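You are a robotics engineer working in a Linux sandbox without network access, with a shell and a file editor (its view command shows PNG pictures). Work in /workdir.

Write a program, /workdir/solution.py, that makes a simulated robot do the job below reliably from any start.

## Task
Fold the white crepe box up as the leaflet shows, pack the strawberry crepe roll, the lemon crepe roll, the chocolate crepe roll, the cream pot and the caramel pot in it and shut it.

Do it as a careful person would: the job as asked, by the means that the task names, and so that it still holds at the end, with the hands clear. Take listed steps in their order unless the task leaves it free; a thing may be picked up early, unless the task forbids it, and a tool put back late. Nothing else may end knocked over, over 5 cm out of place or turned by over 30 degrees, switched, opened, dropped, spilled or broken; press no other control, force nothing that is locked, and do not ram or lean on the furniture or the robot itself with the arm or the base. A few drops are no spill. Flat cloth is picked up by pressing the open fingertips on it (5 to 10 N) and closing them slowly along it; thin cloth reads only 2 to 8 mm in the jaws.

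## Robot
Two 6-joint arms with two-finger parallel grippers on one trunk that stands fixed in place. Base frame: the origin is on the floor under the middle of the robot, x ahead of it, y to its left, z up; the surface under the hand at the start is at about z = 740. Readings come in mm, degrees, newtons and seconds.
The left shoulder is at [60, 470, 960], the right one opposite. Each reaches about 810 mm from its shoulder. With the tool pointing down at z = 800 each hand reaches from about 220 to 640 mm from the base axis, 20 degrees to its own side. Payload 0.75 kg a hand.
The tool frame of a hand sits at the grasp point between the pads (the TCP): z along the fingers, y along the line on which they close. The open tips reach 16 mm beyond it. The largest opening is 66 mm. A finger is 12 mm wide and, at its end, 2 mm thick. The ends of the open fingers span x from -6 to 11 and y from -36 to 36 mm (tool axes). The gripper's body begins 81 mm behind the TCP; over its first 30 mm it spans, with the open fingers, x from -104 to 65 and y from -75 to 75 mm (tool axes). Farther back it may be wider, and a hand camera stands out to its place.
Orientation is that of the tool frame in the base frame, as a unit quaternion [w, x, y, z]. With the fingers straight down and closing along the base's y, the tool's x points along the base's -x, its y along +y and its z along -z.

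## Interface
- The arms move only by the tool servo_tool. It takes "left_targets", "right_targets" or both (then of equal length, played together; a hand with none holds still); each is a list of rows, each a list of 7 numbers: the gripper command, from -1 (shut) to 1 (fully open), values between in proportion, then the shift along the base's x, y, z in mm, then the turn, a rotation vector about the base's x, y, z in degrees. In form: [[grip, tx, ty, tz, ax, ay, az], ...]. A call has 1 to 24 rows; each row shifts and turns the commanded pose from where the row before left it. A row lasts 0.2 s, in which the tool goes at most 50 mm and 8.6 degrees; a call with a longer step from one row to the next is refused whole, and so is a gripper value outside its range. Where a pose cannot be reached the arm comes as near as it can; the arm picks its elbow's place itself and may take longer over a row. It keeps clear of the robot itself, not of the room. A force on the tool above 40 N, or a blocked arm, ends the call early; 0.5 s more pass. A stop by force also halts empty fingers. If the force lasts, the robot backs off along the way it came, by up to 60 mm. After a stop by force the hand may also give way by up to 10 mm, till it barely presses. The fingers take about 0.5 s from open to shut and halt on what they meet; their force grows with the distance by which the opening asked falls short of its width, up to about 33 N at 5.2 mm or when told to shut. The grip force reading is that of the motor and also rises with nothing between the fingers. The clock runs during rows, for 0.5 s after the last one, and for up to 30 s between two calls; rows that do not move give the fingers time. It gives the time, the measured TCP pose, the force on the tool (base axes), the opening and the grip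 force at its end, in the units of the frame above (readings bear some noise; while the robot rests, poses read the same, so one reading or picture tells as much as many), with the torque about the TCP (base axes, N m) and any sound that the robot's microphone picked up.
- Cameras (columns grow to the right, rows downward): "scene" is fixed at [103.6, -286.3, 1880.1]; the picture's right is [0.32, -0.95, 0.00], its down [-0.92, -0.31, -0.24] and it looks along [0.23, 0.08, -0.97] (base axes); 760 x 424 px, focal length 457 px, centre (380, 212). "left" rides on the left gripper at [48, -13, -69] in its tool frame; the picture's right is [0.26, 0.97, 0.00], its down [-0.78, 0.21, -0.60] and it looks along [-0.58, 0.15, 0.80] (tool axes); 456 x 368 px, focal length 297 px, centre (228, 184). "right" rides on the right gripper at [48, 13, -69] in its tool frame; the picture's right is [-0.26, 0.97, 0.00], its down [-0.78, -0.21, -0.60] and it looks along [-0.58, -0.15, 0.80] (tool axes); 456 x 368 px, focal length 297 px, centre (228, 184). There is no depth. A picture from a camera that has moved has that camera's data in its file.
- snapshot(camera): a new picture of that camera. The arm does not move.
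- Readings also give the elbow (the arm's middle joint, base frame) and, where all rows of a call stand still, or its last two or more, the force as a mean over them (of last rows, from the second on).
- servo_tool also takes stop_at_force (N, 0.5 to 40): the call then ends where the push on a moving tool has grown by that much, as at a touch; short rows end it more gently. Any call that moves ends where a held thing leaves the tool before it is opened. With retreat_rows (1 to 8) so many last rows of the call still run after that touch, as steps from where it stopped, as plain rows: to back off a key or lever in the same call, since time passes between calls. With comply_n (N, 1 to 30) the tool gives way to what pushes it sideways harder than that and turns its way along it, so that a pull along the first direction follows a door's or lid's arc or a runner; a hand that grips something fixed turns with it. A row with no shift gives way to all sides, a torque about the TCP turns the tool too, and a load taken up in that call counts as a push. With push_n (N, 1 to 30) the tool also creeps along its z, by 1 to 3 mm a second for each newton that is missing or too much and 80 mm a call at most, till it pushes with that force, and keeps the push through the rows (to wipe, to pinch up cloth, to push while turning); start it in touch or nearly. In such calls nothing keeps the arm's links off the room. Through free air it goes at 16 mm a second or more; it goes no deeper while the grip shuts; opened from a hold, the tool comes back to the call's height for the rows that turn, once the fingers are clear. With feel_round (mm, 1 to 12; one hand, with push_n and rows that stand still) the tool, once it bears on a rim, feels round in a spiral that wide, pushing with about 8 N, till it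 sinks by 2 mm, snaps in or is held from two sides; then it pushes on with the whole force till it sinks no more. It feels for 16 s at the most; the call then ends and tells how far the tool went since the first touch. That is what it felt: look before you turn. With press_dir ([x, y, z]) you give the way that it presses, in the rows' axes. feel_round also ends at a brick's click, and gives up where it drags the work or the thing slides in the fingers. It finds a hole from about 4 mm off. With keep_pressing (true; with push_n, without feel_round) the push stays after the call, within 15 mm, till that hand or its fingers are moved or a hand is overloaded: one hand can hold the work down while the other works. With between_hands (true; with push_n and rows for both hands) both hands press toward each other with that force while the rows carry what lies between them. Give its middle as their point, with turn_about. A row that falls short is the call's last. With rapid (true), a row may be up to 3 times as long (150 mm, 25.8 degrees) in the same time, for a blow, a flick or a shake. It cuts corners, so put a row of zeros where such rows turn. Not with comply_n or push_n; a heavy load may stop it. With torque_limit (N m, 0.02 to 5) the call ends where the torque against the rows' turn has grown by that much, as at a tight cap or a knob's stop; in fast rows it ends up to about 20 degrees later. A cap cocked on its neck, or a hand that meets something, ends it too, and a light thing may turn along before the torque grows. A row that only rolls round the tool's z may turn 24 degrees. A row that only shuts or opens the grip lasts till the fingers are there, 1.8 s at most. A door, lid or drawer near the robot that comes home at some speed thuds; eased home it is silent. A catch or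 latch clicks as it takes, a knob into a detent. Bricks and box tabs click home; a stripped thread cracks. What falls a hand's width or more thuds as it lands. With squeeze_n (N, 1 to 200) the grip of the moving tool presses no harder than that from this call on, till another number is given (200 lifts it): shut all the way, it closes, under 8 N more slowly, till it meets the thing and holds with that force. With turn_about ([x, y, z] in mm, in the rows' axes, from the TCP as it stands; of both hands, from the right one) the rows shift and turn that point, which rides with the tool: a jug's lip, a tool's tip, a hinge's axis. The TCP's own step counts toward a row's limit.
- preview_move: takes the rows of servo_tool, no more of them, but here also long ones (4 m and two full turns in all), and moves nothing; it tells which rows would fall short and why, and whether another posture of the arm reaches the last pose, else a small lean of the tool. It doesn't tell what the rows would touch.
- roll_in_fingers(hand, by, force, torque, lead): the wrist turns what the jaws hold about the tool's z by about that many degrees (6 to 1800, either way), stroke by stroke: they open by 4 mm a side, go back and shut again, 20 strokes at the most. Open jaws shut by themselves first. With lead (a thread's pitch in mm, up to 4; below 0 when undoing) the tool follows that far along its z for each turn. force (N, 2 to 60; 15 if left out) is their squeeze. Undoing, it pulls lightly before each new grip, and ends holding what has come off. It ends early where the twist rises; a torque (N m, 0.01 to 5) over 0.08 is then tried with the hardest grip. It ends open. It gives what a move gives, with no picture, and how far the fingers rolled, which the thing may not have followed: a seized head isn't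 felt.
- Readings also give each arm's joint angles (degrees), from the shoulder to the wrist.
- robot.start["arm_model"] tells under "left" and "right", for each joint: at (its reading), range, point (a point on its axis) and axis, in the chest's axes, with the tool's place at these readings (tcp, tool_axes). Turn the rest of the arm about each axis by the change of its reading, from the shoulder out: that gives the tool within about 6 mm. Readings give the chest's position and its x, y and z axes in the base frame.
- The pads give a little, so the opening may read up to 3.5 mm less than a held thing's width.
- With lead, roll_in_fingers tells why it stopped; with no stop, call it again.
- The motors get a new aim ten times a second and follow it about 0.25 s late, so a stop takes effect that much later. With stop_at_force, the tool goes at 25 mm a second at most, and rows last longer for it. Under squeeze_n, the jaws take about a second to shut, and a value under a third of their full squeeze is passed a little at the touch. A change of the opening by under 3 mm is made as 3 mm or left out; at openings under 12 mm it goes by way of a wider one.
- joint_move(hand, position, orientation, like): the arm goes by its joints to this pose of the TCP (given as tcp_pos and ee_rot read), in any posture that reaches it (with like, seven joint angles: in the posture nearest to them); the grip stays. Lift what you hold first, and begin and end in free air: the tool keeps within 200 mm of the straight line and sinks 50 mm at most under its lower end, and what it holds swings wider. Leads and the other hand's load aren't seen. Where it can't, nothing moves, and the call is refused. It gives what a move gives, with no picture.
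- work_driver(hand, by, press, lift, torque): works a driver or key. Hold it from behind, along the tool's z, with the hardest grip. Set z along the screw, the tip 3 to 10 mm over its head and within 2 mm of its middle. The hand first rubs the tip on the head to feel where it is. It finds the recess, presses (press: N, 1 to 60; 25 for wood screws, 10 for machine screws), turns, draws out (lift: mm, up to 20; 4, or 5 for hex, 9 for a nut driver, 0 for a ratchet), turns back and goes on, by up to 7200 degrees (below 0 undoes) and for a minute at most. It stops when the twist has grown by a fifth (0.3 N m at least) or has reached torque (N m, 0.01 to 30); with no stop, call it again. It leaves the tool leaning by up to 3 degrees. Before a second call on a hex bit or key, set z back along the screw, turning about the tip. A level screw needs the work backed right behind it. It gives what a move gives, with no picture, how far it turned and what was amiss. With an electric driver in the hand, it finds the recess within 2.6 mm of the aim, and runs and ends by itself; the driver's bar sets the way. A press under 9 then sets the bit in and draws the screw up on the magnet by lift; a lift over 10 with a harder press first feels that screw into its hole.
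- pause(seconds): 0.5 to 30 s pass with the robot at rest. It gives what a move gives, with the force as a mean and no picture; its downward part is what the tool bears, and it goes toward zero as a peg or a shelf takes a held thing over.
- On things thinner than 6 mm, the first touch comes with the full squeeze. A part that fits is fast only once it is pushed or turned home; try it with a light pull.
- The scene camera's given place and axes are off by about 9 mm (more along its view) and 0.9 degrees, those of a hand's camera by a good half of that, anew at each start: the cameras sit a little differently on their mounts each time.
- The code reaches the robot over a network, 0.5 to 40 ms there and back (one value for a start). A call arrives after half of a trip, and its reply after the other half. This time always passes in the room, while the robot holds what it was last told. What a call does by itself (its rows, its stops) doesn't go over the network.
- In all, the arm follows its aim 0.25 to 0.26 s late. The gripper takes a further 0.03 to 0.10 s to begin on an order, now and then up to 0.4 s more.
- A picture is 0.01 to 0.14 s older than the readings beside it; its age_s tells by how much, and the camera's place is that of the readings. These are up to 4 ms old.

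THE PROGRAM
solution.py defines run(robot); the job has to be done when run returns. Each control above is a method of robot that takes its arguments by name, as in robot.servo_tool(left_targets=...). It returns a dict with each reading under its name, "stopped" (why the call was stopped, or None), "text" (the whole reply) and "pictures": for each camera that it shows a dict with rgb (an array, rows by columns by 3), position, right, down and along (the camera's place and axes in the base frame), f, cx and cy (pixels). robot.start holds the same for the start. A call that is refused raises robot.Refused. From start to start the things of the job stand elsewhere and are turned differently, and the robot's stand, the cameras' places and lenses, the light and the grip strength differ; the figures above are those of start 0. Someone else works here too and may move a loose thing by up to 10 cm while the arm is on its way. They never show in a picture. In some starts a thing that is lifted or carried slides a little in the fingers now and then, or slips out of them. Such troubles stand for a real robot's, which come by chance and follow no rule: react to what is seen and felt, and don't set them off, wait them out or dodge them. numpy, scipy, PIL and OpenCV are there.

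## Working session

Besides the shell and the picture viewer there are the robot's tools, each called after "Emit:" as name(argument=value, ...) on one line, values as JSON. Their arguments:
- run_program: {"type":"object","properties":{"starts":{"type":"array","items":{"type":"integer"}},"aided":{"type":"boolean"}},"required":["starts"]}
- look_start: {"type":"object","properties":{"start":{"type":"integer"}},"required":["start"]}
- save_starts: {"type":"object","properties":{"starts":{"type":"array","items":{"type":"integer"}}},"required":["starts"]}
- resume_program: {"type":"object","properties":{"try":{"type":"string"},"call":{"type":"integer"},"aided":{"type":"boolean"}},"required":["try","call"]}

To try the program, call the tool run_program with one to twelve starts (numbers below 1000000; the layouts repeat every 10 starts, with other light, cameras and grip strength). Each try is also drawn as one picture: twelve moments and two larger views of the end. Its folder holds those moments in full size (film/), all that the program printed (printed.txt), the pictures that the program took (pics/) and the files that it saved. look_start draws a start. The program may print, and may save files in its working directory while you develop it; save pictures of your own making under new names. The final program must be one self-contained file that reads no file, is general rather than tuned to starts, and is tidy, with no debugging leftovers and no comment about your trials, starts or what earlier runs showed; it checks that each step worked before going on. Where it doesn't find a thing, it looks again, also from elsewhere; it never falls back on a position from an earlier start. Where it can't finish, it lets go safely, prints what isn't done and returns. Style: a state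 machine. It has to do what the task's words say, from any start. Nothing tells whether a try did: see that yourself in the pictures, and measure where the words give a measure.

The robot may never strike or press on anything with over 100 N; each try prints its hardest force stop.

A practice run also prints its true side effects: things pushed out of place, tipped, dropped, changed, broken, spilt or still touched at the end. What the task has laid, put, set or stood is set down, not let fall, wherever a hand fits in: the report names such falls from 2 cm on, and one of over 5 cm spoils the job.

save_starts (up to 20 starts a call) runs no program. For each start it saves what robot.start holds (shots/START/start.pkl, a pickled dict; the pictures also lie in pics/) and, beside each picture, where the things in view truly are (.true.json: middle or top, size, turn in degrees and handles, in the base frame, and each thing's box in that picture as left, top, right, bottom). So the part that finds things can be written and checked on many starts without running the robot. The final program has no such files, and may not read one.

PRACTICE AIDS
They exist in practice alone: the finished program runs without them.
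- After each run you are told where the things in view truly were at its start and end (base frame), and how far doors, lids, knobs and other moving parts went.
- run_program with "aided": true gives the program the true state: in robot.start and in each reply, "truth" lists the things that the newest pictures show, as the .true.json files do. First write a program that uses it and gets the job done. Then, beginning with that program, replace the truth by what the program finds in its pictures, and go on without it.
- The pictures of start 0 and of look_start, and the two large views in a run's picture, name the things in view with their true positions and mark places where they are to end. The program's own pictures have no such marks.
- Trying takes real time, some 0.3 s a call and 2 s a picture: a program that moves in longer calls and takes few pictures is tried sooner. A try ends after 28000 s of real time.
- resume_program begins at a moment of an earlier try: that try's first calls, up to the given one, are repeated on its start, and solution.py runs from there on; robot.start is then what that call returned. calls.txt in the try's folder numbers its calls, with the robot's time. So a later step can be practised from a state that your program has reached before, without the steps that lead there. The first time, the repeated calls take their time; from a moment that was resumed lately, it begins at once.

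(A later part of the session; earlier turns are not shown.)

```bash
cd /workdir; cat src/c_box.py src/d_sight.py
```

```text
# --------------------------------------------------------------------------------------- box

CARD = 3.2          # thickness of the card
NEAR, FAR = -1, 1   # the box's two sides, as the robot sees them

# Lightness and warmth, beyond the table's, of level card, upright card and cut edges, and what a crease takes off.
LIT, SHADE, CUT, SCORE = vec(.5, .24), vec(.08, .33), vec(-.3, .75), vec(.11, 0)


def both_halves(half):
    return half + [(-x, y) for x, y in reversed(half)]


class Panel:
    """One flat part of the blank.  The blank's x runs across it, its y toward the front wall."""

    def __init__(self, parent, hinge, outward, outline):
        self.parent = parent
        self.hinge, self.outward = vec(*hinge, 0), vec(*outward, 0)
        self.outline = np.array([(x, y, 0) for x, y in outline], float)
        self.solid = Solid([p + EZ * z for p in self.outline for z in (-CARD / 2, CARD / 2)])


def make_panels():
    panels = {
        'base': Panel(None, (0, 0), (0, 0), both_halves([(101.6, -106.5), (101.6, 106.5)])),
        'front': Panel('base', (0, 106.5), (0, 1), both_halves([(102.7, 106.5), (102.7, 159.7)])),
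        'rim': Panel('front', (0, 159.7), (0, 1), both_halves([(98.2, 159.7), (98.2, 166.3)])),
        'inner': Panel('rim', (0, 166.3), (0, 1), both_halves([(98, 166.3), (95.7, 216.6)])),
        'back': Panel('base', (0, -106.5), (0, -1), both_halves([(101.3, -106.5), (101.3, -159.8)])),
        'lid': Panel('back', (0, -159.8), (0, -1), both_halves([(97.2, -159.8), (97.2, -362.6)])),
        'flap': Panel('lid', (0, -362.6), (0, -1), both_halves([(92, -362.6), (80.5, -407)]))}
    ear = [(104.3, 103.1), (152.7, 103.1), (152.7, 142), (142.5, 162.2), (104.3, 162.2)]
    wing = [(97.2, 165.3), (105.6, 168), (112.2, 172), (119.8, 180), (125.6, 188), (132.4, 200),
            (140.6, 217), (140.6, 338), (97.2, 355.5)]
    for s in (NEAR, FAR):
        panels['side', s] = Panel('base', (101.6 * s, 0), (s, 0), [
            (x * s, y) for x, y in ((101.6, -103.1), (154.5, -103.1), (154.5, 103.1), (101.6, 103.1))])
        for name, end in (('front ear', 1), ('back ear', -1)):
            panels[name, s] = Panel(('side', s), (128.5 * s, 103.1 * end), (0, end),
                                    [(x * s, y * end) for x, y in ear])
        panels['wing', s] = Panel('lid', (97.2 * s, -260), (s, 0), [(x * s, -y) for x, y in wing])
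    return panels


PANELS = make_panels()
NAMES = list(PANELS)
INDEX = {name: i for i, name in enumerate(NAMES)}
WIDTH = {'side': 52.9, 'wing': 43.4, 'flap': 44.4, 'inner': 50.3}


def lineage(name):
    return [] if name is None else [name] + lineage(PANELS[name].parent)


# CARRIES[i, j]: turning panel i about its hinge moves panel j.
CARRIES = np.array([[a in lineage(b) for b in NAMES] for a in NAMES])


def carried(names):
    """Which panels these creases move."""
    return CARRIES[[INDEX[name] for name in names]].any(0)


SLOT_MIDDLE, SLOT_HALF = vec(56, 99.6), vec(18, 2.1)
LINE = 1.7          # half the width of the line that marks a crease


def trace_blank(step=7.0):
    """The panels' bounding planes, each with whether it is creased, and points along all edges and lines."""
    planes, lines = [], []
    for name, panel in PANELS.items():
        own = [(0, 0, s, -CARD / 2, 0) for s in (1, -1)]
        for a, b in zip(panel.outline, np.roll(panel.outline, -1, 0)):
            normal = unit(np.cross(b - a, EZ))
            normal *= np.sign(normal @ (a - panel.outline.mean(0)))
            creased = any(other.solid.distance((a + b) / 2 + normal / 2) < 0 for other in PANELS.values())
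            own.append((*normal, -normal @ a, creased))
            lines += [(name, a + shift, b + shift) for shift in (EZ * CARD / 2 - normal * LINE * creased, -EZ * CARD / 2)]
        planes.append(own + own[:1] * (11 - len(own)))
    for side, edge in product((NEAR, FAR), (-1, 1)):
        lines.append(('base', *(vec(*(SLOT_MIDDLE + SLOT_HALF * (end, edge)) * (side, 1), CARD / 2) for end in (-1, 1))))
    points = [(INDEX[name], a + (b - a) * (i + .5) / count, unit(b - a))
              for name, a, b in lines for count in [round(norm(b - a) / step)] for i in range(count)]
    return [np.array(planes, float).transpose(1, 0, 2)] + [np.array(column) for column in zip(*points)]


PLANES, EDGE_PANEL, EDGE_POINT, EDGE_TANGENT = trace_blank()
Hinge = namedtuple('Hinge', 'origin out up axis')
Hinge.__doc__ = """A crease: its middle, and its panel's direction and inner face's normal."""


class Box:
    """Where the box stands and how far each of its creases is folded."""

    def __init__(self, x=0.0, y=0.0, yaw=0.0):
        self.pose = vec(x, y, TABLE + CARD / 2, 0, 0, yaw)     # place, tilts about x and y, yaw
        self.angles = np.zeros(len(NAMES))

    def __getitem__(self, name):
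        return self.angles[INDEX[name]]

    def __setitem__(self, name, angle):
        self.angles[INDEX[name]] = angle

    def folded(self, angles):
        """A copy with some creases at other angles."""
        box = Box()
        box.pose, box.angles = self.pose.copy(), self.angles.copy()
        for name, angle in angles.items():
            box[name] = angle
        return box

    @property
    def axes(self):
        return turn([*self.pose[3:5], 0]) @ turn(self.pose[5] * EZ)

    def frames(self):
        """For each panel the (shift, rotation) that takes the flat blank's points to their places."""
        frames = {'base': (self.pose[:3].copy(), self.axes)}
        for name, panel in PANELS.items():
            if panel.parent:
                shift, R = frames[panel.parent]
                own = R @ turn(np.cross(panel.outward, EZ) * self[name])
                frames[name] = (shift + (R - own) @ panel.hinge, own)
        return frames

    def point(self, name, x, y, z=0.0):
        """Where a point of the flat blank is, z over the middle of this panel's card."""
        shift, R = self.frames()[name]
        return shift + R @ vec(x, y, z)

    def at(self, x, y, height=0.0):
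        """A place in the base's axes, at a height over the table."""
        return self.point('base', x, y, height - CARD / 2)

    def hinge(self, name, angle=None):
        shift, R = (self if angle is None else self.folded({name: angle})).frames()[name]
        out, up = R @ PANELS[name].outward, R[:, 2]
        return Hinge(shift + R @ PANELS[name].hinge, out, up, np.cross(out, up))

    def lip(self, name, angle):
        """The middle of the outer face's free edge, with the panel folded this far."""
        hinge = self.hinge(name, angle)
        return hinge.origin + hinge.out * WIDTH[name[0] if type(name) is tuple else name] - hinge.up * CARD / 2

    def solids(self):
        return [(PANELS[name].solid, *frame) for name, frame in self.frames().items()]

    def placing(self):
        """The frames as two arrays."""
        return [np.array(column) for column in zip(*self.frames().values())]

    def edges(self, which):
        """The places and directions of these edge points."""
        shifts, turns = (column[EDGE_PANEL[which]] for column in self.placing())
        return [shifts + np.einsum('nij,nj->ni', turns, EDGE_POINT[which]), np.einsum('nij,nj->ni', turns, EDGE_TANGENT[which])]

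    def tints(self, eye, rays):
        """How much lighter and warmer than the table it looks along each ray."""
        shifts, turns = self.placing()
        normals = np.einsum('pij,mpj->mpi', turns, PLANES[..., :3])
        heights = np.sum(normals * (eye - shifts), 2, keepdims=True) + PLANES[..., 3:4] + 1e-6
        nearness = (normals / -heights).astype(np.float32) @ rays.T.astype(np.float32)
        fronts = nearness + (heights < 0).astype(np.float32)
        enter, leave = fronts.min(0), (nearness - (heights > 0).astype(np.float32)).max(0)
        enter *= enter > np.maximum(leave, 0)
        each, panel = np.arange(len(rays)), enter.argmax(0)
        plane, met = fronts[:, panel, each].argmin(0), enter[panel, each]
        spot = np.einsum('ni,nij->nj', eye + rays / np.maximum(met, 1e-6)[:, None] - shifts[panel], turns[panel])
        own = PLANES[:, panel]
        line = (plane == 0) & np.any(own[..., 4] * (np.sum(own[..., :3] * spot, 2) + own[..., 3] > -LINE), 0)
        tints = SHADE + np.clip(normals[plane, panel, 2:], 0, 1) * (LIT - SHADE) - line[:, None] * SCORE
        tints[(plane > 1) & (own[plane, each, 4] == 0)] = CUT
        slot = np.all(np.abs(np.column_stack([np.abs(spot[:, 0]), spot[:, 1]]) - SLOT_MIDDLE) < SLOT_HALF, 1)
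        return tints * ((met > 0) & ~slot)[:, None]
# ------------------------------------------------------------------------------------- sight

def sample(image, places):
    """The image's values at an array of (column, row) places."""
    if not places.size:
        return np.zeros(places.shape[:-1] + image.shape[2:])
    flat = places.reshape(-1, places.shape[-2], 2).astype(np.float32)
    values = cv2.remap(image, flat[..., 0], flat[..., 1], cv2.INTER_LINEAR, borderMode=cv2.BORDER_REPLICATE)
    return values.reshape(places.shape[:-1] + image.shape[2:])


def hidden(solids, eye, points, margin=0.0):
    """Which points the solids hide from the eye."""
    covered = np.zeros(len(points), bool)
    for solid, origin, axes in solids:
        covered |= solid.hides((eye - origin) @ axes, (points - origin) @ axes, margin)
    return covered


def tint_image(rgb):
    """A picture's lightness and warmth."""
    rgb = rgb.astype(np.float32) + 25
    return np.dstack([np.log(rgb.mean(2)), 3 * cv2.GaussianBlur(np.log(rgb[..., 0] / rgb[..., 2]), (0, 0), .7)])


Outline = namedtuple('Outline', 'which points pixels across contrast')
Outline.__doc__ = """Edge points in a view: indices, places, pixels, normals and the change of tint across each."""


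class View:
    """One picture, with what is known of its camera's pose."""

    def __init__(self, robot, camera, scene_error):
        self.rgb, self.focal, self.centre, place, axes = robot.picture(camera)
        self.tints = tint_image(self.rgb)
        self.size = vec(*self.rgb.shape[1::-1])
        self.arm = next((arm for arm in robot.arms if arm.name == camera), None)
        self.slack = np.zeros(6)        # what is left of the camera's error in this picture alone
        self.given, self.error = (place, axes), scene_error
        self.width = 1.0                # how far, in pixels, an edge's two sides lie from it
        if self.arm:
            self.read = self.arm.read.copy()
            p, R = self.arm.chain(self.read)[:2]
            self.given, self.error, self.width = (R.T @ (place - p), R.T @ axes), self.arm.mount, 1.7
        self.others = sum((arm.solids() for arm in robot.arms if arm is not self.arm), STAND)
        self.update()
        self.mask()

    def mask(self):
        """Work out which parts of the picture the robot itself covers."""
        cells = np.dstack(np.meshgrid(*(np.arange(3, size + 3, 6) for size in self.size)))
        ends = self.eye + 4000 * self.rays(cells.reshape(-1, 2))
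        covered = hidden(self.others, self.eye, ends, 9)
        if self.arm:
            covered |= hidden(self.arm.solids()[len(BODY):-2], self.eye, ends, 3.5)
        self.clear = ~covered.reshape(cells.shape[:2])

    def update(self):
        """Work out the camera's pose, and how each unknown moves it: as (values, points, axes, slides)."""
        place, axes = self.given[0] + self.error[:3], turn(self.error[3:]) @ self.given[1]
        self.motions, R = [], np.eye(3)
        slides = np.arange(6) < 3
        if self.arm:
            p, R, points, directions = self.arm.chain(self.read + self.arm.offset)
            place, axes = p + R @ place, R @ axes
            self.motions.append((self.arm.offset, points, directions, np.zeros(6, bool)))
        self.eye, self.axes = place + self.slack[:3], turn(self.slack[3:]) @ axes
        self.motions += [(values, np.tile(self.eye, (6, 1)), np.vstack([frame.T, frame.T]), slides)
                         for values, frame in ((self.error, R), (self.slack, np.eye(3)))]

    def project(self, points):
        local = (points - self.eye) @ self.axes
        return local[..., :2] / np.maximum(local[..., 2:], 5) * self.focal + self.centre

    def rays(self, pixels):
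        return np.concatenate([(pixels - self.centre) / self.focal, np.ones_like(pixels[..., :1])], -1) @ self.axes.T

    def ground(self, pixels, height):
        """The points at a height that these pixels show."""
        rays = self.rays(pixels)
        return self.eye + rays * (height - self.eye[2]) / rays[..., 2:]

    def shows(self, pixels):
        """Which of these pixels lie in the picture and not on the robot."""
        cells = (pixels.clip(0, self.size - 1) / 6).astype(int)
        return np.all((pixels > 2) & (pixels < self.size - 3), -1) & self.clear[cells[..., 1], cells[..., 0]]

    def sees(self, points):
        return self.shows(self.project(points)) & ((points - self.eye) @ self.axes[:, 2] > 25)

    def colours(self, points):
        """The colours of those of these points that are in view."""
        columns, rows = self.project(points[self.sees(points)]).round().astype(int).T
        return self.rgb[rows, columns]

    def outline(self, box, panels=None, beyond=0):
        """The edges of the box that this view should show, and those so many pixels beyond its border."""
        which = np.arange(len(EDGE_PANEL)) if panels is None else np.nonzero(panels[EDGE_PANEL])[0]
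        points, tangents = box.edges(which)
        pixels = self.project(points)
        keep = self.shows(pixels) | np.all(np.abs(pixels - self.size / 2) < self.size / 2 + beyond, 1) & (beyond > 0)
        keep &= (points - self.eye) @ self.axes[:, 2] > 25
        which, points, pixels = which[keep], points[keep], pixels[keep]
        along = self.project(points + tangents[keep]) - pixels
        across = along[:, ::-1] * vec(1, -1) / (np.linalg.norm(along, axis=1, keepdims=True) + 1e-9)
        sides = box.tints(self.eye, self.rays(np.vstack([pixels - across * self.width / 2, pixels + across * self.width / 2])))
        contrast = sides[:len(which)] - sides[len(which):]
        keep = np.linalg.norm(contrast, axis=1) > (.1 if self.arm else .15)
        return Outline(*(column[keep] for column in (which, points, pixels, across, contrast)))

    def steps(self, outline, pixels):
        """How much the tint changes, in the way that it should, if the edges lie at these pixels."""
        side = outline.across * self.width
        change = sample(self.tints, pixels - side) - sample(self.tints, pixels + side)
        return np.sum(change * outline.contrast, -1) / np.linalg.norm(outline.contrast, axis=1)

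    def match(self, box, span, panels=None):
        """Look for the box's edges within span pixels: indices, found pixels, normals and weights."""
        outline = self.outline(box, panels)
        offsets = np.linspace(-span, span, 25)
        steps = self.steps(outline, outline.pixels + outline.across * offsets[:, None, None])
        best = (np.minimum(steps, .25 + .2 * steps) * (1 - .4 * (offsets[:, None] / span) ** 2)).argmax(0)
        weights = np.clip(steps.max(0) / .25, 0, 1) ** 2 * (best > 0) * (best < len(offsets) - 1)
        return outline.which, outline.pixels + outline.across * offsets[best, None], outline.across, weights

    def support(self, box, panels=None, span=1.0):
        """For each edge point in view, how far the picture bears it out (0 to 1), and how much that counts."""
        outline = self.outline(box, panels)
        expected = np.minimum(np.linalg.norm(outline.contrast, axis=1), .45)
        offsets = np.linspace(-span, span, 5)[:, None, None] * self.width
        steps = self.steps(outline, outline.pixels + outline.across * offsets).max(0)
        return np.clip(2 * steps / expected, 0, 1), expected / .45

    def agreement(self, box, panels=None):
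        """How well the picture bears the box out, from 0 to 1."""
        support, weights = self.support(box, panels)
        return support @ weights / (weights.sum() + 2)


def merit(views, box, panels=None, span=1.0):
    """By how much the edges that the views bear out outnumber those that they don't."""
    supports = [(view.support(box, panels, span), 3 if view.arm else 1) for view in views]
    return sum((support - .5) @ weights * worth for (support, weights), worth in supports)


def box_motions(box):
    """How the box's pose and its creases move its points, as in View.motions."""
    frames = box.frames()
    hinges = [(shift + R @ PANELS[name].hinge, R @ np.cross(PANELS[name].outward, EZ))
              for name, (shift, R) in ((name, frames[name]) for name in NAMES)]
    return [(box.pose, np.tile(box.pose[:3], (6, 1)), np.vstack([np.eye(3)] * 2), np.arange(6) < 3),
            (box.angles, *map(np.array, zip(*hinges)), np.zeros(len(NAMES), bool))]


def fit(views, box, unknowns, spans=(8, 5, 3, 2.5), panels=None):
    """Adjust the unknowns, each (array, expected values, spreads), till the box's edges fit the views."""
    ends = np.cumsum([len(values) for values, _, _ in unknowns])
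    columns = {id(values): slice(end - len(values), end) for (values, _, _), end in zip(unknowns, ends)}
    expected = np.concatenate([np.broadcast_to(mean, len(values)) for values, mean, _ in unknowns])
    firmness = np.concatenate([np.broadcast_to(spread, len(values)) for values, _, spread in unknowns]) ** -2.0
    for span in spans:
        matches = [view.match(box, span if view.arm else max(2, span / 2), panels) for view in views]
        for _ in range(2):
            normal = np.diag(firmness)
            slope = firmness * (np.concatenate([values for values, _, _ in unknowns]) - expected)
            own_motions = box_motions(box)
            for view, (which, found, across, trust) in zip(views, matches):
                points = box.edges(which)[0]
                local = (points - view.eye) @ view.axes
                misses = np.sum((view.project(points) - found) * across, 1)
                pull = np.column_stack([across, -np.sum(across * local[:, :2], 1) / local[:, 2]])
                pull = pull * view.focal / local[:, 2:] @ view.axes.T
                rates = np.zeros((len(which), ends[-1]))
                for sign, motions in ((-1, view.motions), (1, own_motions)):
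                    for values, origins, axes, slides in motions:
                        if id(values) in columns:
                            spin = np.cross(points, pull) @ axes.T - pull @ np.cross(axes, origins).T
                            rate = np.where(slides, pull @ axes.T, np.radians(spin))
                            if values is box.angles:
                                rate *= CARRIES[:, EDGE_PANEL[which]].T
                            rates[:, columns[id(values)]] = sign * rate
                weights = .5 * trust / view.width ** 2 / (1 + (misses / max(.7, span / 4)) ** 2)
                normal += rates.T @ (rates * weights[:, None])
                slope += rates.T @ (misses * weights)
            step = np.linalg.solve(normal, slope)
            for values, _, _ in unknowns:
                values -= step[columns[id(values)]]
            for view in views:
                view.update()


def blurred(view, blur):
    """The same view, made to show its edges from farther off."""
    soft = copy(view)
    soft.tints = cv2.GaussianBlur(view.tints, (0, 0), blur)
    return soft


def thinned(outline, most=130):
    return Outline(*(column[np.linspace(0, len(column) - 1, min(most, len(column))).astype(int)] for column in outline))


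def grid(reach, step):
    """Level shifts up to this reach, row by row."""
    ticks = np.arange(-(reach // step), reach // step + 1) * step
    return np.array([(x, y, 0) for x in ticks for y in ticks])


def rate_places(soft, box, yaw, shifts, panels=None):
    """How well the box, at this yaw, fits a blurred view at each shift."""
    trial = box.folded({})
    trial.pose[5] = yaw
    outline = thinned(soft.outline(trial, panels, 200 if shifts.max() > 50 else 0))
    pixels = soft.project(outline.points + shifts[:, None])
    return np.sum(np.clip(soft.steps(outline, pixels) / .13, -.3, 1) * soft.shows(pixels), 1) / (len(outline.which) + 5)


def search(views, box, yaws, reach, step, panels=None):
    """The poses within reach at which the box, as it is folded, fits the views better than near by.  The best is first."""
    shifts, total = grid(reach, step), 0
    for view in views:
        soft = blurred(view, step / (1.6 if view.arm else 6))
        total += np.array([rate_places(soft, box, yaw, shifts, panels) for yaw in yaws])
    cube = total.reshape(len(yaws), 2 * (reach // step) + 1, -1)
    rows, columns = np.nonzero((cube == ndimage.maximum_filter(cube, 3)).reshape(total.shape))
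    order = np.argsort(-total[rows, columns])[:4]
    return [np.r_[box.pose[:3] + shifts[column], 0, 0, yaws[row]] for row, column in zip(rows[order], columns[order])]


def common_place(views, box, reach=120, step=4):
    """The shift of the box on which these views, each some 15 mm and 3 degrees off, agree best."""
    shifts, yaws, total = grid(reach, step), box.pose[5] + np.arange(-9, 10, 3), 0
    for view in views:
        soft = blurred(view, 3)
        scores = np.array([rate_places(soft, box, yaw, shifts) for yaw in yaws]).clip(0)
        total += ndimage.maximum_filter(scores.reshape(len(yaws), 2 * (reach // step) + 1, -1) ** 2, (3, 9, 9))
    total = ndimage.gaussian_filter(total, (.7, 2, 2)).reshape(len(yaws), -1)
    return shifts[total.max(0).argmax()]


def align(view, box, reach):
    """Turn a hand's view, by its slack and within reach pixels, till the box's edges roughly fit."""
    soft = blurred(view, 2)
    shifts = np.array(list(product(range(-reach, reach + 1, 3), repeat=2)), float)
    start, best = view.axes.copy(), (-np.inf, view.slack[3:].copy())
    for roll in np.arange(-6, 6.1, 1.5):
        view.slack[3:] = start[:, 2] * roll
        view.update()
        outline = thinned(view.outline(box, beyond=reach))
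        pixels = outline.pixels + shifts[:, None]
        scores = np.sum(np.clip(soft.steps(outline, pixels), -.06, .2) * view.shows(pixels), 1)
        scores *= 1 - .1 * np.sum(shifts ** 2, 1) / reach ** 2
        if scores.max() > best[0]:
            du, dv = np.degrees(shifts[scores.argmax()] / view.focal) * .85
            best = (scores.max(), start @ vec(dv, -du, roll))
    view.slack[3:] = best[1]
    view.update()
```

```bash
cd /workdir; cat src/e_goods.py src/f_cell.py
```

```text
# ------------------------------------------------------------------------------------- goods

TALL = 21.0         # the height of rolls and pots


class Item:
    """A roll or a pot: its size, its colour (ranges of hue, saturation and value) and where it lies."""

    def __init__(self, name, length, width, hues, saturations, values=(.25, 9)):
        self.name, self.length, self.width = name, length, width
        self.colour = (hues, saturations, values)
        self.round = length == width
        self.place, self.yaw = None, 0.0
        self.seen = None        # its place and yaw as a hand's camera last showed them
        self.berth = None       # its x, y and yaw in the box's axes, once it is packed
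        self.absent = []        # places where a hand's camera has shown that it is not

    def spine(self, place, yaw):
        """Points along its middle; it reaches half its width from them."""
        reach = (self.length - self.width) / 2
        return place + np.linspace(-reach, reach, 5)[:, None] * vec(cos(yaw), sin(yaw), 0)

    def template(self, yaw, step, smear):
        """Weights that answer, on a chart, to its body, to the ring round it and to its ends."""
        ticks = np.arange(-(count := int((self.length / 2 + 16 + norm(smear)) / step)), count + 1) * step
        points = np.dstack(np.meshgrid(ticks, ticks, indexing='ij'))
        along, across = (np.array([(points + smear * t) @ axis for t in np.linspace(-1, 1, 5)])
                         for axis in (vec(cos(yaw), sin(yaw)), vec(-sin(yaw), cos(yaw))))
        beyond = np.maximum(np.abs(along) - (self.length - self.width) / 2, 0)
        outside = np.hypot(beyond, across).min(0) - self.width / 2 - 2
        body = np.clip(-outside / 8, 0, 1)
        ring = np.clip(1 - np.abs(outside - 7) / 7, 0, 1)
        ends = body * (np.abs(along[2]) > self.length / 2 - 22)
        return [(weights / weights.sum()).astype(np.float32) for weights in (body, ring, ends)]


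def make_items():
    return [Item('strawberry crepe roll', 120, 32, (-15, 14), (.25, 1)),
            Item('lemon crepe roll', 120, 32, (41, 60), (.4, 1)),
            Item('chocolate crepe roll', 120, 32, (12, 29), (.12, .95), (.12, 1.7)),
            Item('cream pot', 43, 43, (205, 245), (.14, 1)),
            Item('caramel pot', 43, 43, (23, 35), (.64, 1), (.55, 9))]


PASTRY = ((27, 42), (.28, .74), (.45, 9))       # the colour of a roll's bare ends


class Chart:
    """A picture redrawn as a map of a level plane, its colours taken relative to the table's grey."""

    def __init__(self, view, grey, middle, half, step):
        self.step = step
        x, y = np.meshgrid(*(np.arange(-size, size + 1, step) for size in half), indexing='ij')
        self.points = middle + np.dstack([x, y, np.zeros_like(x)])
        self.seen = view.sees(self.points)
        self.smear = (middle - view.eye)[:2] / (view.eye - middle)[2] * TALL * .3      # seen aslant, a thing covers more ground
        rgb = cv2.GaussianBlur((view.rgb / grey).astype(np.float32), (0, 0), 1.5 if view.arm else .5)
        self.hsv = cv2.cvtColor(sample(rgb, view.project(self.points)), cv2.COLOR_RGB2HSV)
        self.hsv[..., 0] = (self.hsv[..., 0] + 60) % 360 - 60

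    def coloured(self, colour):
        low, high = np.transpose(colour)
        return np.all((self.hsv >= low) & (self.hsv <= high), -1) & self.seen

    def at(self, image, points):
        """The values, at these points, of an image that is laid out like the chart."""
        return sample(image.astype(np.float32), ((points - self.points[0, 0]) / self.step)[None, :, 1::-1])[0]

    def find(self, item, least, absent=()):
        """Where the item lies, as (place, yaw), or None if it isn't on the chart."""
        own = self.coloured(item.colour)
        for place in absent:
            own &= np.linalg.norm(self.points - place, axis=2) > 45
        bare = own if item.round else self.coloured(PASTRY)
        whole = cv2.morphologyEx((own | bare).astype(np.float32), cv2.MORPH_CLOSE, np.ones((int(12 / self.step) | 1,) * 2))
        whole += .3 * ~self.seen

        def best(yaw):
            body, ring, ends = item.template(yaw, self.step, self.smear)
            scores = cv2.filter2D(whole, -1, body - ring)
            for image, weights in ((own, body), (bare, ends)):
                scores *= np.minimum(cv2.filter2D(image.astype(np.float32), -1, weights, borderType=cv2.BORDER_CONSTANT) / .3, 1)
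            return scores.max(), yaw, np.unravel_index(scores.argmax(), scores.shape)

        score, yaw, cell = max(map(best, [0] if item.round else range(0, 180, 12)))
        if not item.round:
            score, yaw, cell = max(map(best, range(yaw - 8, yaw + 9, 2)))
        self.score = score
        return (self.points[cell].copy(), float(yaw)) if score > least else None

    def bare(self, seeds):
        """Where bare table is: the smooth grey stretches that these points lie on."""
        smooth = cv2.GaussianBlur(np.log(self.hsv[..., 2] + .15), (0, 0), 1.2)
        rough = np.hypot(cv2.Sobel(smooth, cv2.CV_32F, 1, 0), cv2.Sobel(smooth, cv2.CV_32F, 0, 1)) / 8 / self.step
        plain = (rough < .0065) & (self.hsv[..., 1] < .14) & (self.hsv[..., 2] > .42) & (self.hsv[..., 2] < 1.7) & self.seen
        plain = cv2.morphologyEx(plain.astype(np.uint8), cv2.MORPH_OPEN, np.ones((7, 7)))
        labels = cv2.connectedComponents(plain)[1]
        cells = np.round((seeds - self.points[0, 0])[:, :2] / self.step).astype(int).clip(0, np.array(plain.shape) - 1)
        return np.isin(labels, labels[tuple(cells.T)]) & (labels > 0)
# ---------------------------------------------------------------------------- the work place

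CLEAR_X = 480.0     # up to here nothing tall stands on the table
STILL = 0.01        # the spread of something that is taken as known


def leaning(arm, away, outward, closing):
    """Tool axes with the hand leaning away from the robot and out to its own side."""
    lean = vec(np.tan(np.radians(away)), np.tan(np.radians(outward)) * arm.side, 1)
    return tool_axes(-lean, closing)


def drawn_in(target):
    """The same Way, but no farther out than where the table is clear of tall things."""
    return target._replace(p=np.minimum(target.p, vec(CLEAR_X, np.inf, np.inf)))


def between(name, low, high):
    """Guesses at a crease's angle."""
    return [{name: angle} for angle in np.arange(low, high + .1, 2)]


def free_pose(box, shift):
    """The box's pose on the table, as an unknown for a fit."""
    return box.pose, box.pose.copy(), vec(shift, shift, STILL, STILL, STILL, shift / 3)


def off_blank(points, poses):
    """How far these points lie outside the flat blank at any of these poses."""
    distances = []
    for pose in poses:
        local = (points - pose[:3]) @ turn(pose[5] * EZ)
        distances.append(np.maximum(np.abs(local[..., 0]) - 155, np.abs(local[..., 1] + 93.5) - 313.5))
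    return np.min(distances, 0)


class Cell:
    """The robot with what it knows of the box, and the moves that all steps share."""

    def __init__(self, link):
        self.robot = Robot(link)
        self.box = Box(400, 0)
        self.unsure = []        # lists of guesses at the creases' angles, for the next pictures to choose from
        self.scene_error = np.zeros(6)
        self.setbacks = 0       # how often the present state has gone wrong
        self.load = None        # the arm that carries an item, and its TCP's height at the table
        self.greys = {}         # the table's colour in each camera

    @property
    def left(self):
        return self.robot.left

    @property
    def right(self):
        return self.robot.right

    def view(self, camera):
        return View(self.robot, getattr(camera, 'name', camera), self.scene_error)

    def choose_rests(self):
        """Find for each arm the pose in which it hides least of the table from the scene camera."""
        eye = self.view('scene').eye
        spots = np.array([(x, y, TABLE) for x in range(260, 720, 30) for y in range(-600, 601, 30)])
        weights = np.where((spots[:, 0] < 560) & (np.abs(spots[:, 1]) < 400), 3, 1)
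        for arm in self.robot.arms:
            def cost(rest):
                return weights @ hidden(arm.solids(arm.reach(rest)), eye, spots, 9) + norm(rest.p - vec(400, 0, 850)) / 20

            turns = [turn(angle * arm.side * EZ) for angle in range(-90, 46, 15)]
            arm.rest = min((Way(arm.shoulder + R @ vec(radius, 0, height), R @ DOWN, OPEN)
                            for R in turns for radius, height in ((230, 60), (160, 20), (200, 150))), key=cost)

    def park(self, *arms):
        """Take the hands up and out of the scene camera's view."""
        away = {arm: arm.rest for arm in arms or self.robot.arms if norm(arm.aimed().p - arm.rest.p) > 15}
        if away:
            self.robot.swing(away)

    def find_blank(self):
        """Find the flat blank in the scene camera's view; after a setback the hands' cameras help.  Gives that view."""
        scene, self.box = self.view('scene'), Box(430, 0)
        views = [scene] + (self.look_round() if self.setbacks else [])
        self.box.pose = search(views, self.box, [*range(-48, 49, 3), *range(132, 229, 3)], 230, 9)[0]
        self.box.pose = search([scene], self.box, self.box.pose[5] + np.arange(-4, 5, 2), 60, 4)[0]
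        fit([scene], self.box, [free_pose(self.box, 20)], (8, 5, 3))
        if scene.agreement(self.box) < .5:
            raise Trouble('the flat box is not to be seen')
        return scene

    def look_round(self):
        """Pictures of the table from both hands' cameras, in many postures."""
        views = []
        for x, y, z, away, outward, roll in (
                (370, 190, 980, 0, 0, 0), (400, 170, 880, 0, 0, 73), (330, 200, 850, 0, 45, 0), (450, 150, 850, -20, 25, 0),
                (480, 250, 860, -40, 10, -90), (400, 250, 880, 0, 0, -90), (330, 250, 860, 40, 10, -90)):
            self.robot.swing({arm: Way(vec(x, y * arm.side, z), leaning(arm, away, outward, turn(EZ * roll * arm.side) @ EY))
                              for arm in self.robot.arms})
            self.robot.wait(.5)
            views += [self.view(arm) for arm in self.robot.arms]
        return views

    def calibrate(self, scene):
        """Learn the joints' and cameras' errors, and the table's colour, from pictures of the flat blank."""
        box, arms, taken, views = self.box, self.robot.arms, [scene], self.look_round()
        scene_error = (self.scene_error, 0, vec(9, 9, 12, .9, .9, .9))

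        def adjust(spans):
            unknowns = [(box.pose, vec(0, 0, TABLE + CARD / 2, 0, 0, 0), vec(1e4, 1e4, STILL, STILL, STILL, 1e4)), scene_error]
            for arm in arms:
                unknowns += [(arm.offset, 0, vec(1.2, .6, .6, 2.5, 2, 2.5)), (arm.mount, 0, vec(6, 6, 6, .45, .45, .45))]
            fit(taken, box, unknowns + [(view.slack, 0, vec(.7, .7, .7, .15, .15, .15)) for view in taken[1:]], spans)

        def prepare(view, reach):
            view.slack[:] = 0
            view.update()
            align(view, box, reach)
            fit([view], box, [(view.slack, 0, vec(10, 10, 10, 3, 3, 3))], (12, 8, 5, 3))
            support, weights = view.support(box)
            return (support - .7) @ weights

        before = [arm.offset.copy() for arm in arms]
        shift = common_place(views, box)
        box.pose[:3] += shift
        self.scene_error[:3] += shift
        scene.update()
        for reach, most in ((60, 2), (45, 4), (45, 8), (30, 8)):
            merits = {view: prepare(view, reach) for view in views if view not in taken}
            taken += [view for view in sorted(merits, key=merits.get, reverse=True)[:most] if merits[view] > 0]
            adjust((5, 4, 3))
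            scene.mask()
            fit([scene], box, [scene_error], (16, 10, 6))
            taken[1:] = [view for view in taken[1:] if view.agreement(box) > .7]
        adjust((4, 3))
        for arm, offset in zip(arms, before):
            arm.aim = arm.aim + arm.offset - offset
        if scene.agreement(box) < .6 or min(sum(view.arm is arm for view in taken) for arm in arms) < 3:
            raise Trouble('the pictures of the flat box do not agree')
        spots = vec(430, 0, TABLE) + grid(480, 10) * vec(.27, 1, 0)
        spots = spots[off_blank(spots, [box.pose]) > 15]
        for camera in (None, *arms):
            self.greys[camera] = np.median(np.vstack([view.colours(spots) for view in (scene, *views) if view.arm is camera]), 0)
        return taken

    def look(self, *arms):
        """Bring the box up to date from the scene camera and these hands' cameras.  Gives the scene view."""
        views = [self.view(camera) for camera in ('scene', *arms)]
        self.update(views)
        return views[0]

    def likely_poses(self, views, panels):
        """Where the box may be, going by these panels: first near where it was, then farther off."""
        box = self.box.folded({})
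        near = lambda: search(views, box, box.pose[5] + np.arange(-4, 5, 2), 16, 4, panels)
        first, *others = near()
        yield from (first, box.pose, *others[:2])
        for box.pose in search(views[:1], box, box.pose[5] + np.arange(-45, 46, 3), 140, 7, panels)[:3]:
            yield near()[0]

    def refine(self, views, pose, sure):
        """The box as it fits the views from this pose on, with its unsure creases as they bear out best."""
        box = self.box.folded({})
        box.pose[:], spreads = pose, np.where((np.abs(box.angles) > 1) & (len(views) > 1), 1, STILL)
        for view in views:
            view.slack[:] = 0
            view.update()
        slack = [(view.slack, 0, vec(.5, .5, .5, .12, .12, .12) * (1 if view.arm else vec(3, 3, 3, .2, .2, .8)))
                 for view in views if views[1:]]
        fit(views, box, [free_pose(box, 5)] + slack, (8, 5), sure)
        for guesses in self.unsure:
            box = box.folded(max(guesses, key=lambda angles: merit(views, box.folded(angles), carried(angles), 1.3)))
            spreads[[INDEX[name] for name in guesses[0]]] = 10 / len(guesses[0])
        fit(views, box, [free_pose(box, 5), (box.angles, box.angles.copy(), spreads)] + slack, (6, 4, 3))
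        return box

    def update(self, views):
        """Fit the box to the views, of which the first is the scene camera's."""
        sure, trials = ~carried(name for guesses in self.unsure for name in guesses[0]), []
        for pose in self.likely_poses(views, sure):
            box = self.refine(views, pose, sure)
            agreements = [view.agreement(box) for view in views]
            trials.append((merit(views, box) - norm(box.pose - self.box.pose) / 8, max(agreements), box))
            if agreements[0] > .8 and min(agreements) > .7:
                break
        _, agreement, box = max(trials, key=lambda trial: trial[0])
        if agreement < .6:
            raise Trouble('the box is not to be seen')
        self.box.pose[:], self.box.angles[:], self.unsure = box.pose, box.angles, []

    def rise(self, *arms, by=60, grip=None):
        self.robot.move({arm: Way(arm.aimed().p + EZ * by, arm.aimed().R, grip) for arm in arms})

    def drag(self, goal):
        """Slide the box to a pose, with a fingertip of each hand pressing on it."""
        robot, start = self.robot, self.box.pose.copy()
        choices = {self.left: product((0, -50, 50), (104.5,), (57.5,), (-5, 12)) if self.box['front'] > 80 else
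                   product((0, -45, 45), (30, 65, -10), (CARD,), (-5, 12)),
                   self.right: product((0, 50, -50), (-260, -210, -310), (CARD,), (-5, 12))}

        def at(arm, spot, t, height, push=None):
            box, (x, y, z, away) = self.box.folded({}), spot
            box.pose = start + (goal - start) * t
            return way(box.at(x, y, z + height), leaning(arm, away, 20, EY), grip=0, push=push)

        def unease(arm, spot):
            ends = [at(arm, spot, t, height) for t in (0, 1) for height in (0, 90)]
            joints = [arm.reach(end) for end in ends]
            if any(q is None for q in joints):
                return np.inf
            least = np.min(joints[::2], 0)
            return max(0, 45 - least[2]) + max(0, 28 - least[4]) + max(0, 310 - ends[0].p[0]) / 2

        spots = {arm: min(choices[arm], key=lambda spot: unease(arm, spot)) for arm in robot.arms}
        robot.swing({arm: at(arm, spots[arm], 0, 90) for arm in spots})
        self.look(self.left)
        start = self.box.pose.copy()
        robot.move({arm: at(arm, spots[arm], 0, 12) for arm in spots})
        robot.settle(*spots, within=1.5)
        robot.move({arm: at(arm, spots[arm], 0, -3, -8 * EZ) for arm in spots}, speed=5)
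        paths, pushes = {}, {}
        for arm, spot in spots.items():
            height = arm.pose().p[2] - at(arm, spot, 0, 0).p[2] - 1
            pushes[arm] = 1.5 * unit(at(arm, spot, 1, 0).p - at(arm, spot, 0, 0).p + 1e-6) - 10 * EZ
            paths[arm] = [at(arm, spot, t, height, pushes[arm]) for t in np.linspace(.2, 1, 5)]
        robot.move(paths, speed=8)
        for _ in range(3):
            misses = {arm: (paths[arm][-1].p - arm.pose().p) * vec(1, 1, 0) for arm in spots}
            self.note(self.right, [], 'drag %s' % np.round(list(misses.values()))[:, :2].ravel())
            if max(map(norm, misses.values())) < 5:
                break
            robot.move({arm: Way(arm.aimed().p + .8 * misses[arm], arm.aimed().R, push=pushes[arm]) for arm in spots}, speed=4)
        miss = np.mean([paths[arm][-1].p - arm.pose().p for arm in spots], 0)
        robot.move({arm: Way(arm.pose().p + EZ * 4, arm.aimed().R) for arm in spots}, speed=4)
        self.rise(*spots, by=90, grip=OPEN)
        self.box.pose = goal - np.r_[miss[:2], 0, 0, 0, 0]
        self.look(*spots)

    def let_go(self):
        """Set down what is carried, open the hands and draw them back from wherever they are."""
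        if self.load:
            (arm, height), self.load = self.load, None
            p, R = arm.pose()[:2]
            if arm.opening > 15:
                with suppress(Trouble):
                    self.robot.move({arm: Way(vec(*p[:2], height + 2), R)}, speed=5, stop_at_force=12)
        for arm in self.robot.arms:
            p, R = arm.pose()[:2]
            try:
                self.robot.move({arm: Way(p + EZ, R, min(OPEN, arm.opening + 16))}, hold=3, squeeze_n=200)
                if p[2] < TABLE + 200:
                    self.robot.move({arm: Way(p - 60 * R[:, 2], R)}, speed=12)
                    self.robot.move({arm: drawn_in(Way(p - 60 * R[:, 2] + 70 * EZ, R))})
            except Trouble:
                self.robot.play({arm: [(arm.aim + vec(0, -12, 0, 0, 0, 0), arm.grip, ZERO)]})

    def note(self, arm, name, tag):
        pass
```

```bash
cd /workdir; cat src/f_pack.py
```

```text
# ----------------------------------------------------------------------------------- packing

PAD = TIP - vec(0, 0, 6)        # the point between the pads that is brought to an item's middle
GENTLE = 3.5                    # the squeeze for soft things
WORK_POSES = {'far': (365, 140), 'near': (405, 125), 'front': (368, 0), 'lid': (400, -15)}

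Grasp = namedtuple('Grasp', 'cost arm heading along across')
Grasp.__doc__ = """A way to hold an item: the hand's turn from the item's length, and its leans."""


def grasp_way(grasp, item, place, yaw):
    axes = turn(EZ * (yaw + grasp.heading)) @ turn(EY * grasp.along) @ turn(EX * grasp.across) @ DOWN
    return way(place + EZ * abs(grasp.across) / 4, axes, PAD, min(OPEN, item.width + 24))


def viewpoint(target):
    """The Way from which the hand's camera has a good view of what it is about to take."""
    return Way(target.p + target.R @ vec(40, 0, -105), target.R, OPEN)


class Packer(Cell):
    """Finding, carrying and packing the rolls and pots."""

    def __init__(self, link):
        super().__init__(link)
        self.items = make_items()
        self.slots = {}
        self.chart = self.bare = self.overhead = self.clutter = None

    def draw(self, view, middle, half, step):
        return Chart(view, self.greys[view.arm], middle, half, step)

    def sight(self, arm, item, middle, half=150, least=.42):
        """Look for an item round a place with a hand's camera."""
        return self.draw(self.view(arm), middle, (half, half), 2).find(item, least)

    def recall(self, item):
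        """Where an item was last seen from near by: the box's walls or the robot may hide it from the scene camera."""
        if item.berth:
            return self.box.at(*item.berth[:2], CARD + 12), self.box.pose[5] + item.berth[2]
        return item.seen

    def seek(self, item):
        """Look for an item with the hands' cameras, from over the box and from all along the table."""
        spots = [self.box.pose[:2], (350, -480), (350, 480), (560, -430), (560, 430), (420, -250), (420, 250), (560, 0)]
        if item.place is not None:
            spots.sort(key=lambda spot: norm(spot - item.place[:2]))
        for x, y in spots:
            arm = self.left if y > 0 else self.right
            self.robot.swing({arm: Way(vec(x - 110, y + 40 * arm.side, TABLE + 220), leaning(arm, 0, 10, EY), OPEN)})
            item.seen = self.sight(arm, item, vec(min(x, 530), y, TABLE + 12), 260, .55)
            self.park(arm)
            if item.seen:
                return item.seen
        raise Trouble(f'the {item.name} is not to be seen')

    def take_stock(self):
        """Find the box, the items, the bare table and what else stands on it."""
        self.park()
        self.overhead = self.look()
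        chart = self.draw(self.overhead, vec(490, 0, TABLE + 12), (300, 720), 3)
        for item in self.items:
            known = self.recall(item)
            found = chart.find(item, .7 if known else .5, item.absent)
            if found and not (known and norm(found[0] - known[0]) < 20):
                item.seen, item.berth, known = None, None, found
            item.place, item.yaw = known or self.seek(item)
            self.book(item)
        self.chart = self.draw(self.overhead, vec(540, 0, TABLE), (360, 720), 3)
        self.bare = self.chart.bare(np.array([(x, y, 0) for x in range(340, 560, 30) for y in range(-480, 481, 30)]))
        points = self.chart.points
        known = self.bare | (points[..., 0] < CLEAR_X + 60) | (off_blank(points, [self.box.pose]) < 20)
        for item in self.items:
            known |= self.off_item(points, item) < 25
        known = cv2.morphologyEx(known.astype(np.uint8), cv2.MORPH_CLOSE, np.ones((9, 9)))
        self.clutter = np.clip(1 - cv2.distanceTransform(known, cv2.DIST_L2, 3) * chart.step / 25, 0, 1)

    @staticmethod
    def off_item(points, item):
        gaps = points[..., None, :2] - item.spine(item.place, item.yaw)[:, :2]
        return np.linalg.norm(gaps, axis=-1).min(-1) - item.width / 2

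    def work_pose(self, name):
        return vec(*WORK_POSES[name], TABLE + CARD / 2, 0, 0, 0)

    def sweep(self, names):
        """The poses that the box passes on its way to these work poses."""
        stops = [self.box.pose] + [self.work_pose(name) for name in names]
        return [a + (b - a) * t for a, b in zip(stops, stops[1:]) for t in np.linspace(0, 1, 5)]

    def off_walls(self, points):
        """How far inside the box's walls these points are, at the least."""
        local = (points - self.box.pose[:3]) @ self.box.axes + 1.5 * EY
        return 98 - np.abs(local[:, :2]).max()

    def in_box(self, item):
        return self.box['front'] > 80 and self.off_walls(item.spine(item.place, item.yaw)) > item.width / 2 - 6

    def book(self, item):
        """Note where in the box an item lies, if it does."""
        local = (item.place - self.box.pose[:3]) @ self.box.axes
        item.berth = (*local[:2], item.yaw - self.box.pose[5]) if self.in_box(item) else None

    def obstacles(self, item):
        """Points on the tops of the box and of the other items."""
        points = [shift + np.linspace(a, b, 14) @ R.T for name, (shift, R) in self.box.frames().items()
                  for a, b in zip(PANELS[name].outline, np.roll(PANELS[name].outline, 1, 0))]
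        ring = np.array([(cos(angle), sin(angle), 0) for angle in range(0, 360, 30)])
        for other in self.items:
            if other is not item:
                points += [point + 9 * EZ + ring * (other.width / 2 - 2) for point in other.spine(other.place, other.yaw)]
        points = np.vstack(points)
        return points[points[:, 2] > TABLE + 8]

    def crowding(self, arm, target, obstacles):
        """How near the hand comes to other things at a Way: 0 if they are far, infinite if it can't go there."""
        q = arm.reach(target)
        if q is None:
            return np.inf
        parts = arm.solids(q, target.grip)[:-2]
        gap = min(solid.distance((obstacles - origin) @ axes).min() for solid, origin, axes in parts)
        corners = np.vstack([origin + solid.corners @ axes.T for solid, origin, axes in parts[:len(BODY)]])
        if gap < 2 or corners[:, 2].min() < TABLE + 15:
            return np.inf
        behind = self.overhead.ground(self.overhead.project(corners), TABLE)
        low = corners[:, 2] < TABLE + 220
        return max(0, 10 - gap) / 4 + max(0, 38 - q[2]) / 10 + (q[5] / 170) ** 2 + .7 * np.sum(self.chart.at(self.clutter, behind) * low)

    def grasps(self, item, skews, obstacles):
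        """The ways to take an item where it lies, best first."""
        headings = [(heading, 0) for heading in range(0, 360, 20)] if item.round else [
            (flip + skew, skew) for flip in (0, 180) for skew in skews]
        found = []
        for arm in self.robot.arms:
            for (heading, skew), along, across in product(headings, range(-40, 41, 10), (0,) if item.round else (0, -10, 10)):
                grasp = Grasp((along / 25) ** 2 + (across / 10) ** 2 + (skew / 15) ** 2, arm, heading, along, across)
                target = grasp_way(grasp, item, item.place, item.yaw)
                if all(arm.reach(pose) is not None for pose in (target, viewpoint(target), drawn_in(viewpoint(target)))):
                    found.append(grasp._replace(cost=grasp.cost + self.crowding(arm, target, obstacles)))
        return sorted((grasp for grasp in found if grasp.cost < np.inf), key=lambda grasp: grasp.cost)

    @staticmethod
    def route(start, end, obstacles):
        """Ways from one to the other that keep a held item just clear of what is below it."""
        bends = np.array([start.p, drawn_in(start).p, drawn_in(end).p, end.p])
        marks = np.r_[0, np.cumsum(np.linalg.norm(np.diff(bends, axis=0), axis=1) + 1e-3)]
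        swing, path = turn_vector(end.R @ start.R.T), []
        for t in np.linspace(0, 1, int(marks[-1] / 40) + 3):
            p = vec(*(np.interp(t * marks[-1], marks, column) for column in bends.T))
            below = obstacles[np.linalg.norm(obstacles[:, :2] - p[:2], axis=1) < 140, 2]
            p[2] = start.p[2] + below.max(initial=TABLE + 8) + 12 - TABLE
            path.append(Way(p, turn(swing * t) @ start.R))
        return path

    def plan(self, item, goals, skews=(0,)):
        """The best grasp, and the turn of the hand's heading, for bringing an item to one of these (cost, place, yaw)."""
        obstacles, best = self.obstacles(item), (np.inf, None)
        for grasp in self.grasps(item, skews, obstacles)[:60]:
            start = grasp_way(grasp, item, item.place, item.yaw)
            for cost, place, yaw in goals:
                for heading in range(0, 360, 30 if item.round else 180):
                    if grasp.cost + cost >= best[0]:
                        continue
                    end = grasp_way(grasp._replace(heading=heading), item, place, yaw)._replace(grip=item.width + 10)
                    total = grasp.cost + cost + self.crowding(grasp.arm, end, obstacles)
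                    if total < best[0] and grasp.arm.follows([start, *self.route(start, end, obstacles), end]):
                        best = (total, (grasp, heading, place, yaw))
        return best[1]

    def approach(self, item, grasp):
        """Bring the open fingers round an item, looking at it twice on the way.  Gives whether it lay as planned."""
        robot, arm = self.robot, grasp.arm
        above = viewpoint(grasp_way(grasp, item, item.place, item.yaw))
        robot.swing({arm: drawn_in(above)})
        robot.move({arm: above})
        item.berth, item.seen = None, self.sight(arm, item, item.place)
        if not item.seen:
            item.absent.append(item.place)
        elif norm(item.seen[0] - item.place) < 25 and abs(sin(item.seen[1] - item.yaw)) < .25:
            item.place, item.yaw = item.seen[0], item.yaw + wrap(2 * (item.seen[1] - item.yaw)) / 2
            target = grasp_way(grasp, item, item.place, item.yaw)
            if self.crowding(arm, target, self.obstacles(item)) < np.inf:
                robot.move({arm: target._replace(p=target.p - 32 * target.R[:, 2])})
                robot.settle(arm, within=1.2)
                item.seen, found = None, self.sight(arm, item, item.place, 90)
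                if found and norm(found[0] - item.place) < 25 and abs(sin(found[1] - item.yaw)) < .3:
                    robot.move({arm: target}, speed=7)
                    robot.settle(arm, within=1.5)
                    return True
        robot.move({arm: [above, drawn_in(above)]})
        return False

    def carry(self, item, grasp, heading, place, yaw):
        """Take an item to a place and set it down there, unless it turns out to lie elsewhere."""
        robot, arm = self.robot, grasp.arm
        if not self.approach(item, grasp):
            return
        robot.set_grip(arm, 0, 6, squeeze_n=GENTLE)
        self.note(arm, [], 'held %s' % item.name)
        obstacles, held = self.obstacles(item), arm.opening
        if abs(held - item.width) > 9:
            raise Trouble(f'the fingers have missed the {item.name}')
        end = grasp_way(grasp._replace(heading=heading), item, place + 1.5 * EZ, yaw)._replace(grip=None)
        path = self.route(arm.aimed(), end, obstacles)
        self.load = (arm, arm.aimed().p[2])
        robot.move({arm: path[0]}, speed=10, holding=True)
        robot.move({arm: path[1:]}, speed=20, holding=True)
        if arm.opening < held - 6:
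            raise Slipped(f'the {item.name} has left the fingers')
        robot.move({arm: end._replace(p=end.p + 26 * EZ)}, speed=12, holding=True)
        robot.settle(arm, within=1.2)
        robot.move({arm: end}, speed=6, holding=True)
        robot.set_grip(arm, held + 11, 3, squeeze_n=200)
        self.load = None
        self.note(arm, [], 'set down')
        above = viewpoint(end)
        robot.move({arm: [end._replace(p=end.p + 70 * EZ), drawn_in(above._replace(p=above.p + 20 * EZ))]}, speed=18)
        item.absent, item.seen = [], self.sight(arm, item, place)
        item.place, item.yaw = item.seen or (place, yaw)
        if item.seen:
            self.book(item)

    def set_aside(self, item, poses):
        """Move an item to a bare spot within easy reach, out of the way of the box at these poses."""
        room = cv2.distanceTransform(self.bare.astype(np.uint8), cv2.DIST_L2, 3) * self.chart.step
        goals = []
        for x, y, yaw in product(range(300, 661, 20), range(-640, 641, 20), (0,) if item.round else (0, 30, 60, 90, 120, 150)):
            place = vec(x, y, TABLE + 12)
            spine = item.spine(place, yaw)
            free = self.chart.at(room, spine).min() - item.width / 2
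            if free > 6:
                free = min(free, off_blank(spine, poses).min() - item.width / 2 - 28)
            if free > 6:
                far = max(0, norm(place[:2] - vec(60, 470 * np.sign(y))) - 480)
                goals.append((norm(place - item.place) / 200 + far / 25 + max(0, 22 - free) / 6, place, yaw))
        plan = self.plan(item, sorted(goals, key=lambda goal: goal[0])[:25], (0, -15, 15, -30, 30))
        if not plan:
            item.absent.append(item.place)
            raise Trouble(f'there is no way to move the {item.name}')
        self.carry(item, *plan)

    def clear_way(self, names):
        """Move aside what lies where the box is to be worked on."""
        for _ in range(3 * len(self.items)):
            self.take_stock()
            poses = self.sweep(names)
            room = {item: off_blank(item.spine(item.place, item.yaw), poses[1:]).min() - item.width / 2
                    for item in self.items if not self.in_box(item)}
            if min(room.values(), default=np.inf) > 20:
                return
            self.set_aside(min(room, key=room.get), poses)
        raise Trouble('the table round the box does not get clear')

    def shift_box(self, name, within=14):
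        """Have the box at one of its work poses, with a clear table round it."""
        goal, within = self.work_pose(name), max(9, within - 6 * self.setbacks)
        for _ in range(4):
            if norm(self.box.pose[:2] - goal[:2]) < within and abs(self.box.pose[5]) < min(within / 3, 5):
                return
            self.clear_way([name])
            self.drag(goal)
        raise Trouble('the box does not slide into place')

    def slot(self, item):
        """Places for an item in the box, as (cost, place, yaw): the rolls side by side, the pots in a row at their ends."""
        if not self.slots:
            side = np.sign(sum(other.place[1] for other in self.items if other.round)) or 1
            rows = [(x, -28 * side) for x in (50, 0, -50)] + [(x, 64 * side) for x in (31, -31)]
            self.slots = dict(zip(self.items, rows))
        packed, goals = [other for other in self.items if self.in_box(other)], []
        middle, axes = self.box.at(0, -1.5, CARD + 12), self.box.axes
        for x, y, yaw in product(range(-70, 71, 5), range(-70, 71, 5), (90,) if item.round else (90, 0)):
            place, yaw = middle + axes @ vec(x, y, 0), self.box.pose[5] + yaw
            spine = item.spine(place, yaw)
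            free = min([self.off_walls(spine)] + [self.off_item(spine, other).min() for other in packed]) - item.width / 2
            if free > 3:
                goals.append((norm(vec(x, y) - self.slots[item]) / 25 + max(0, 9 - free) / 4 + abs(cos(yaw)), place, yaw))
        return sorted(goals, key=lambda goal: goal[0])[:6]

    def pack(self, item):
        plan = self.plan(item, self.slot(item))
        if plan and plan[0].cost < 6:
            self.carry(item, *plan)
        else:
            self.set_aside(item, [self.box.pose])
```

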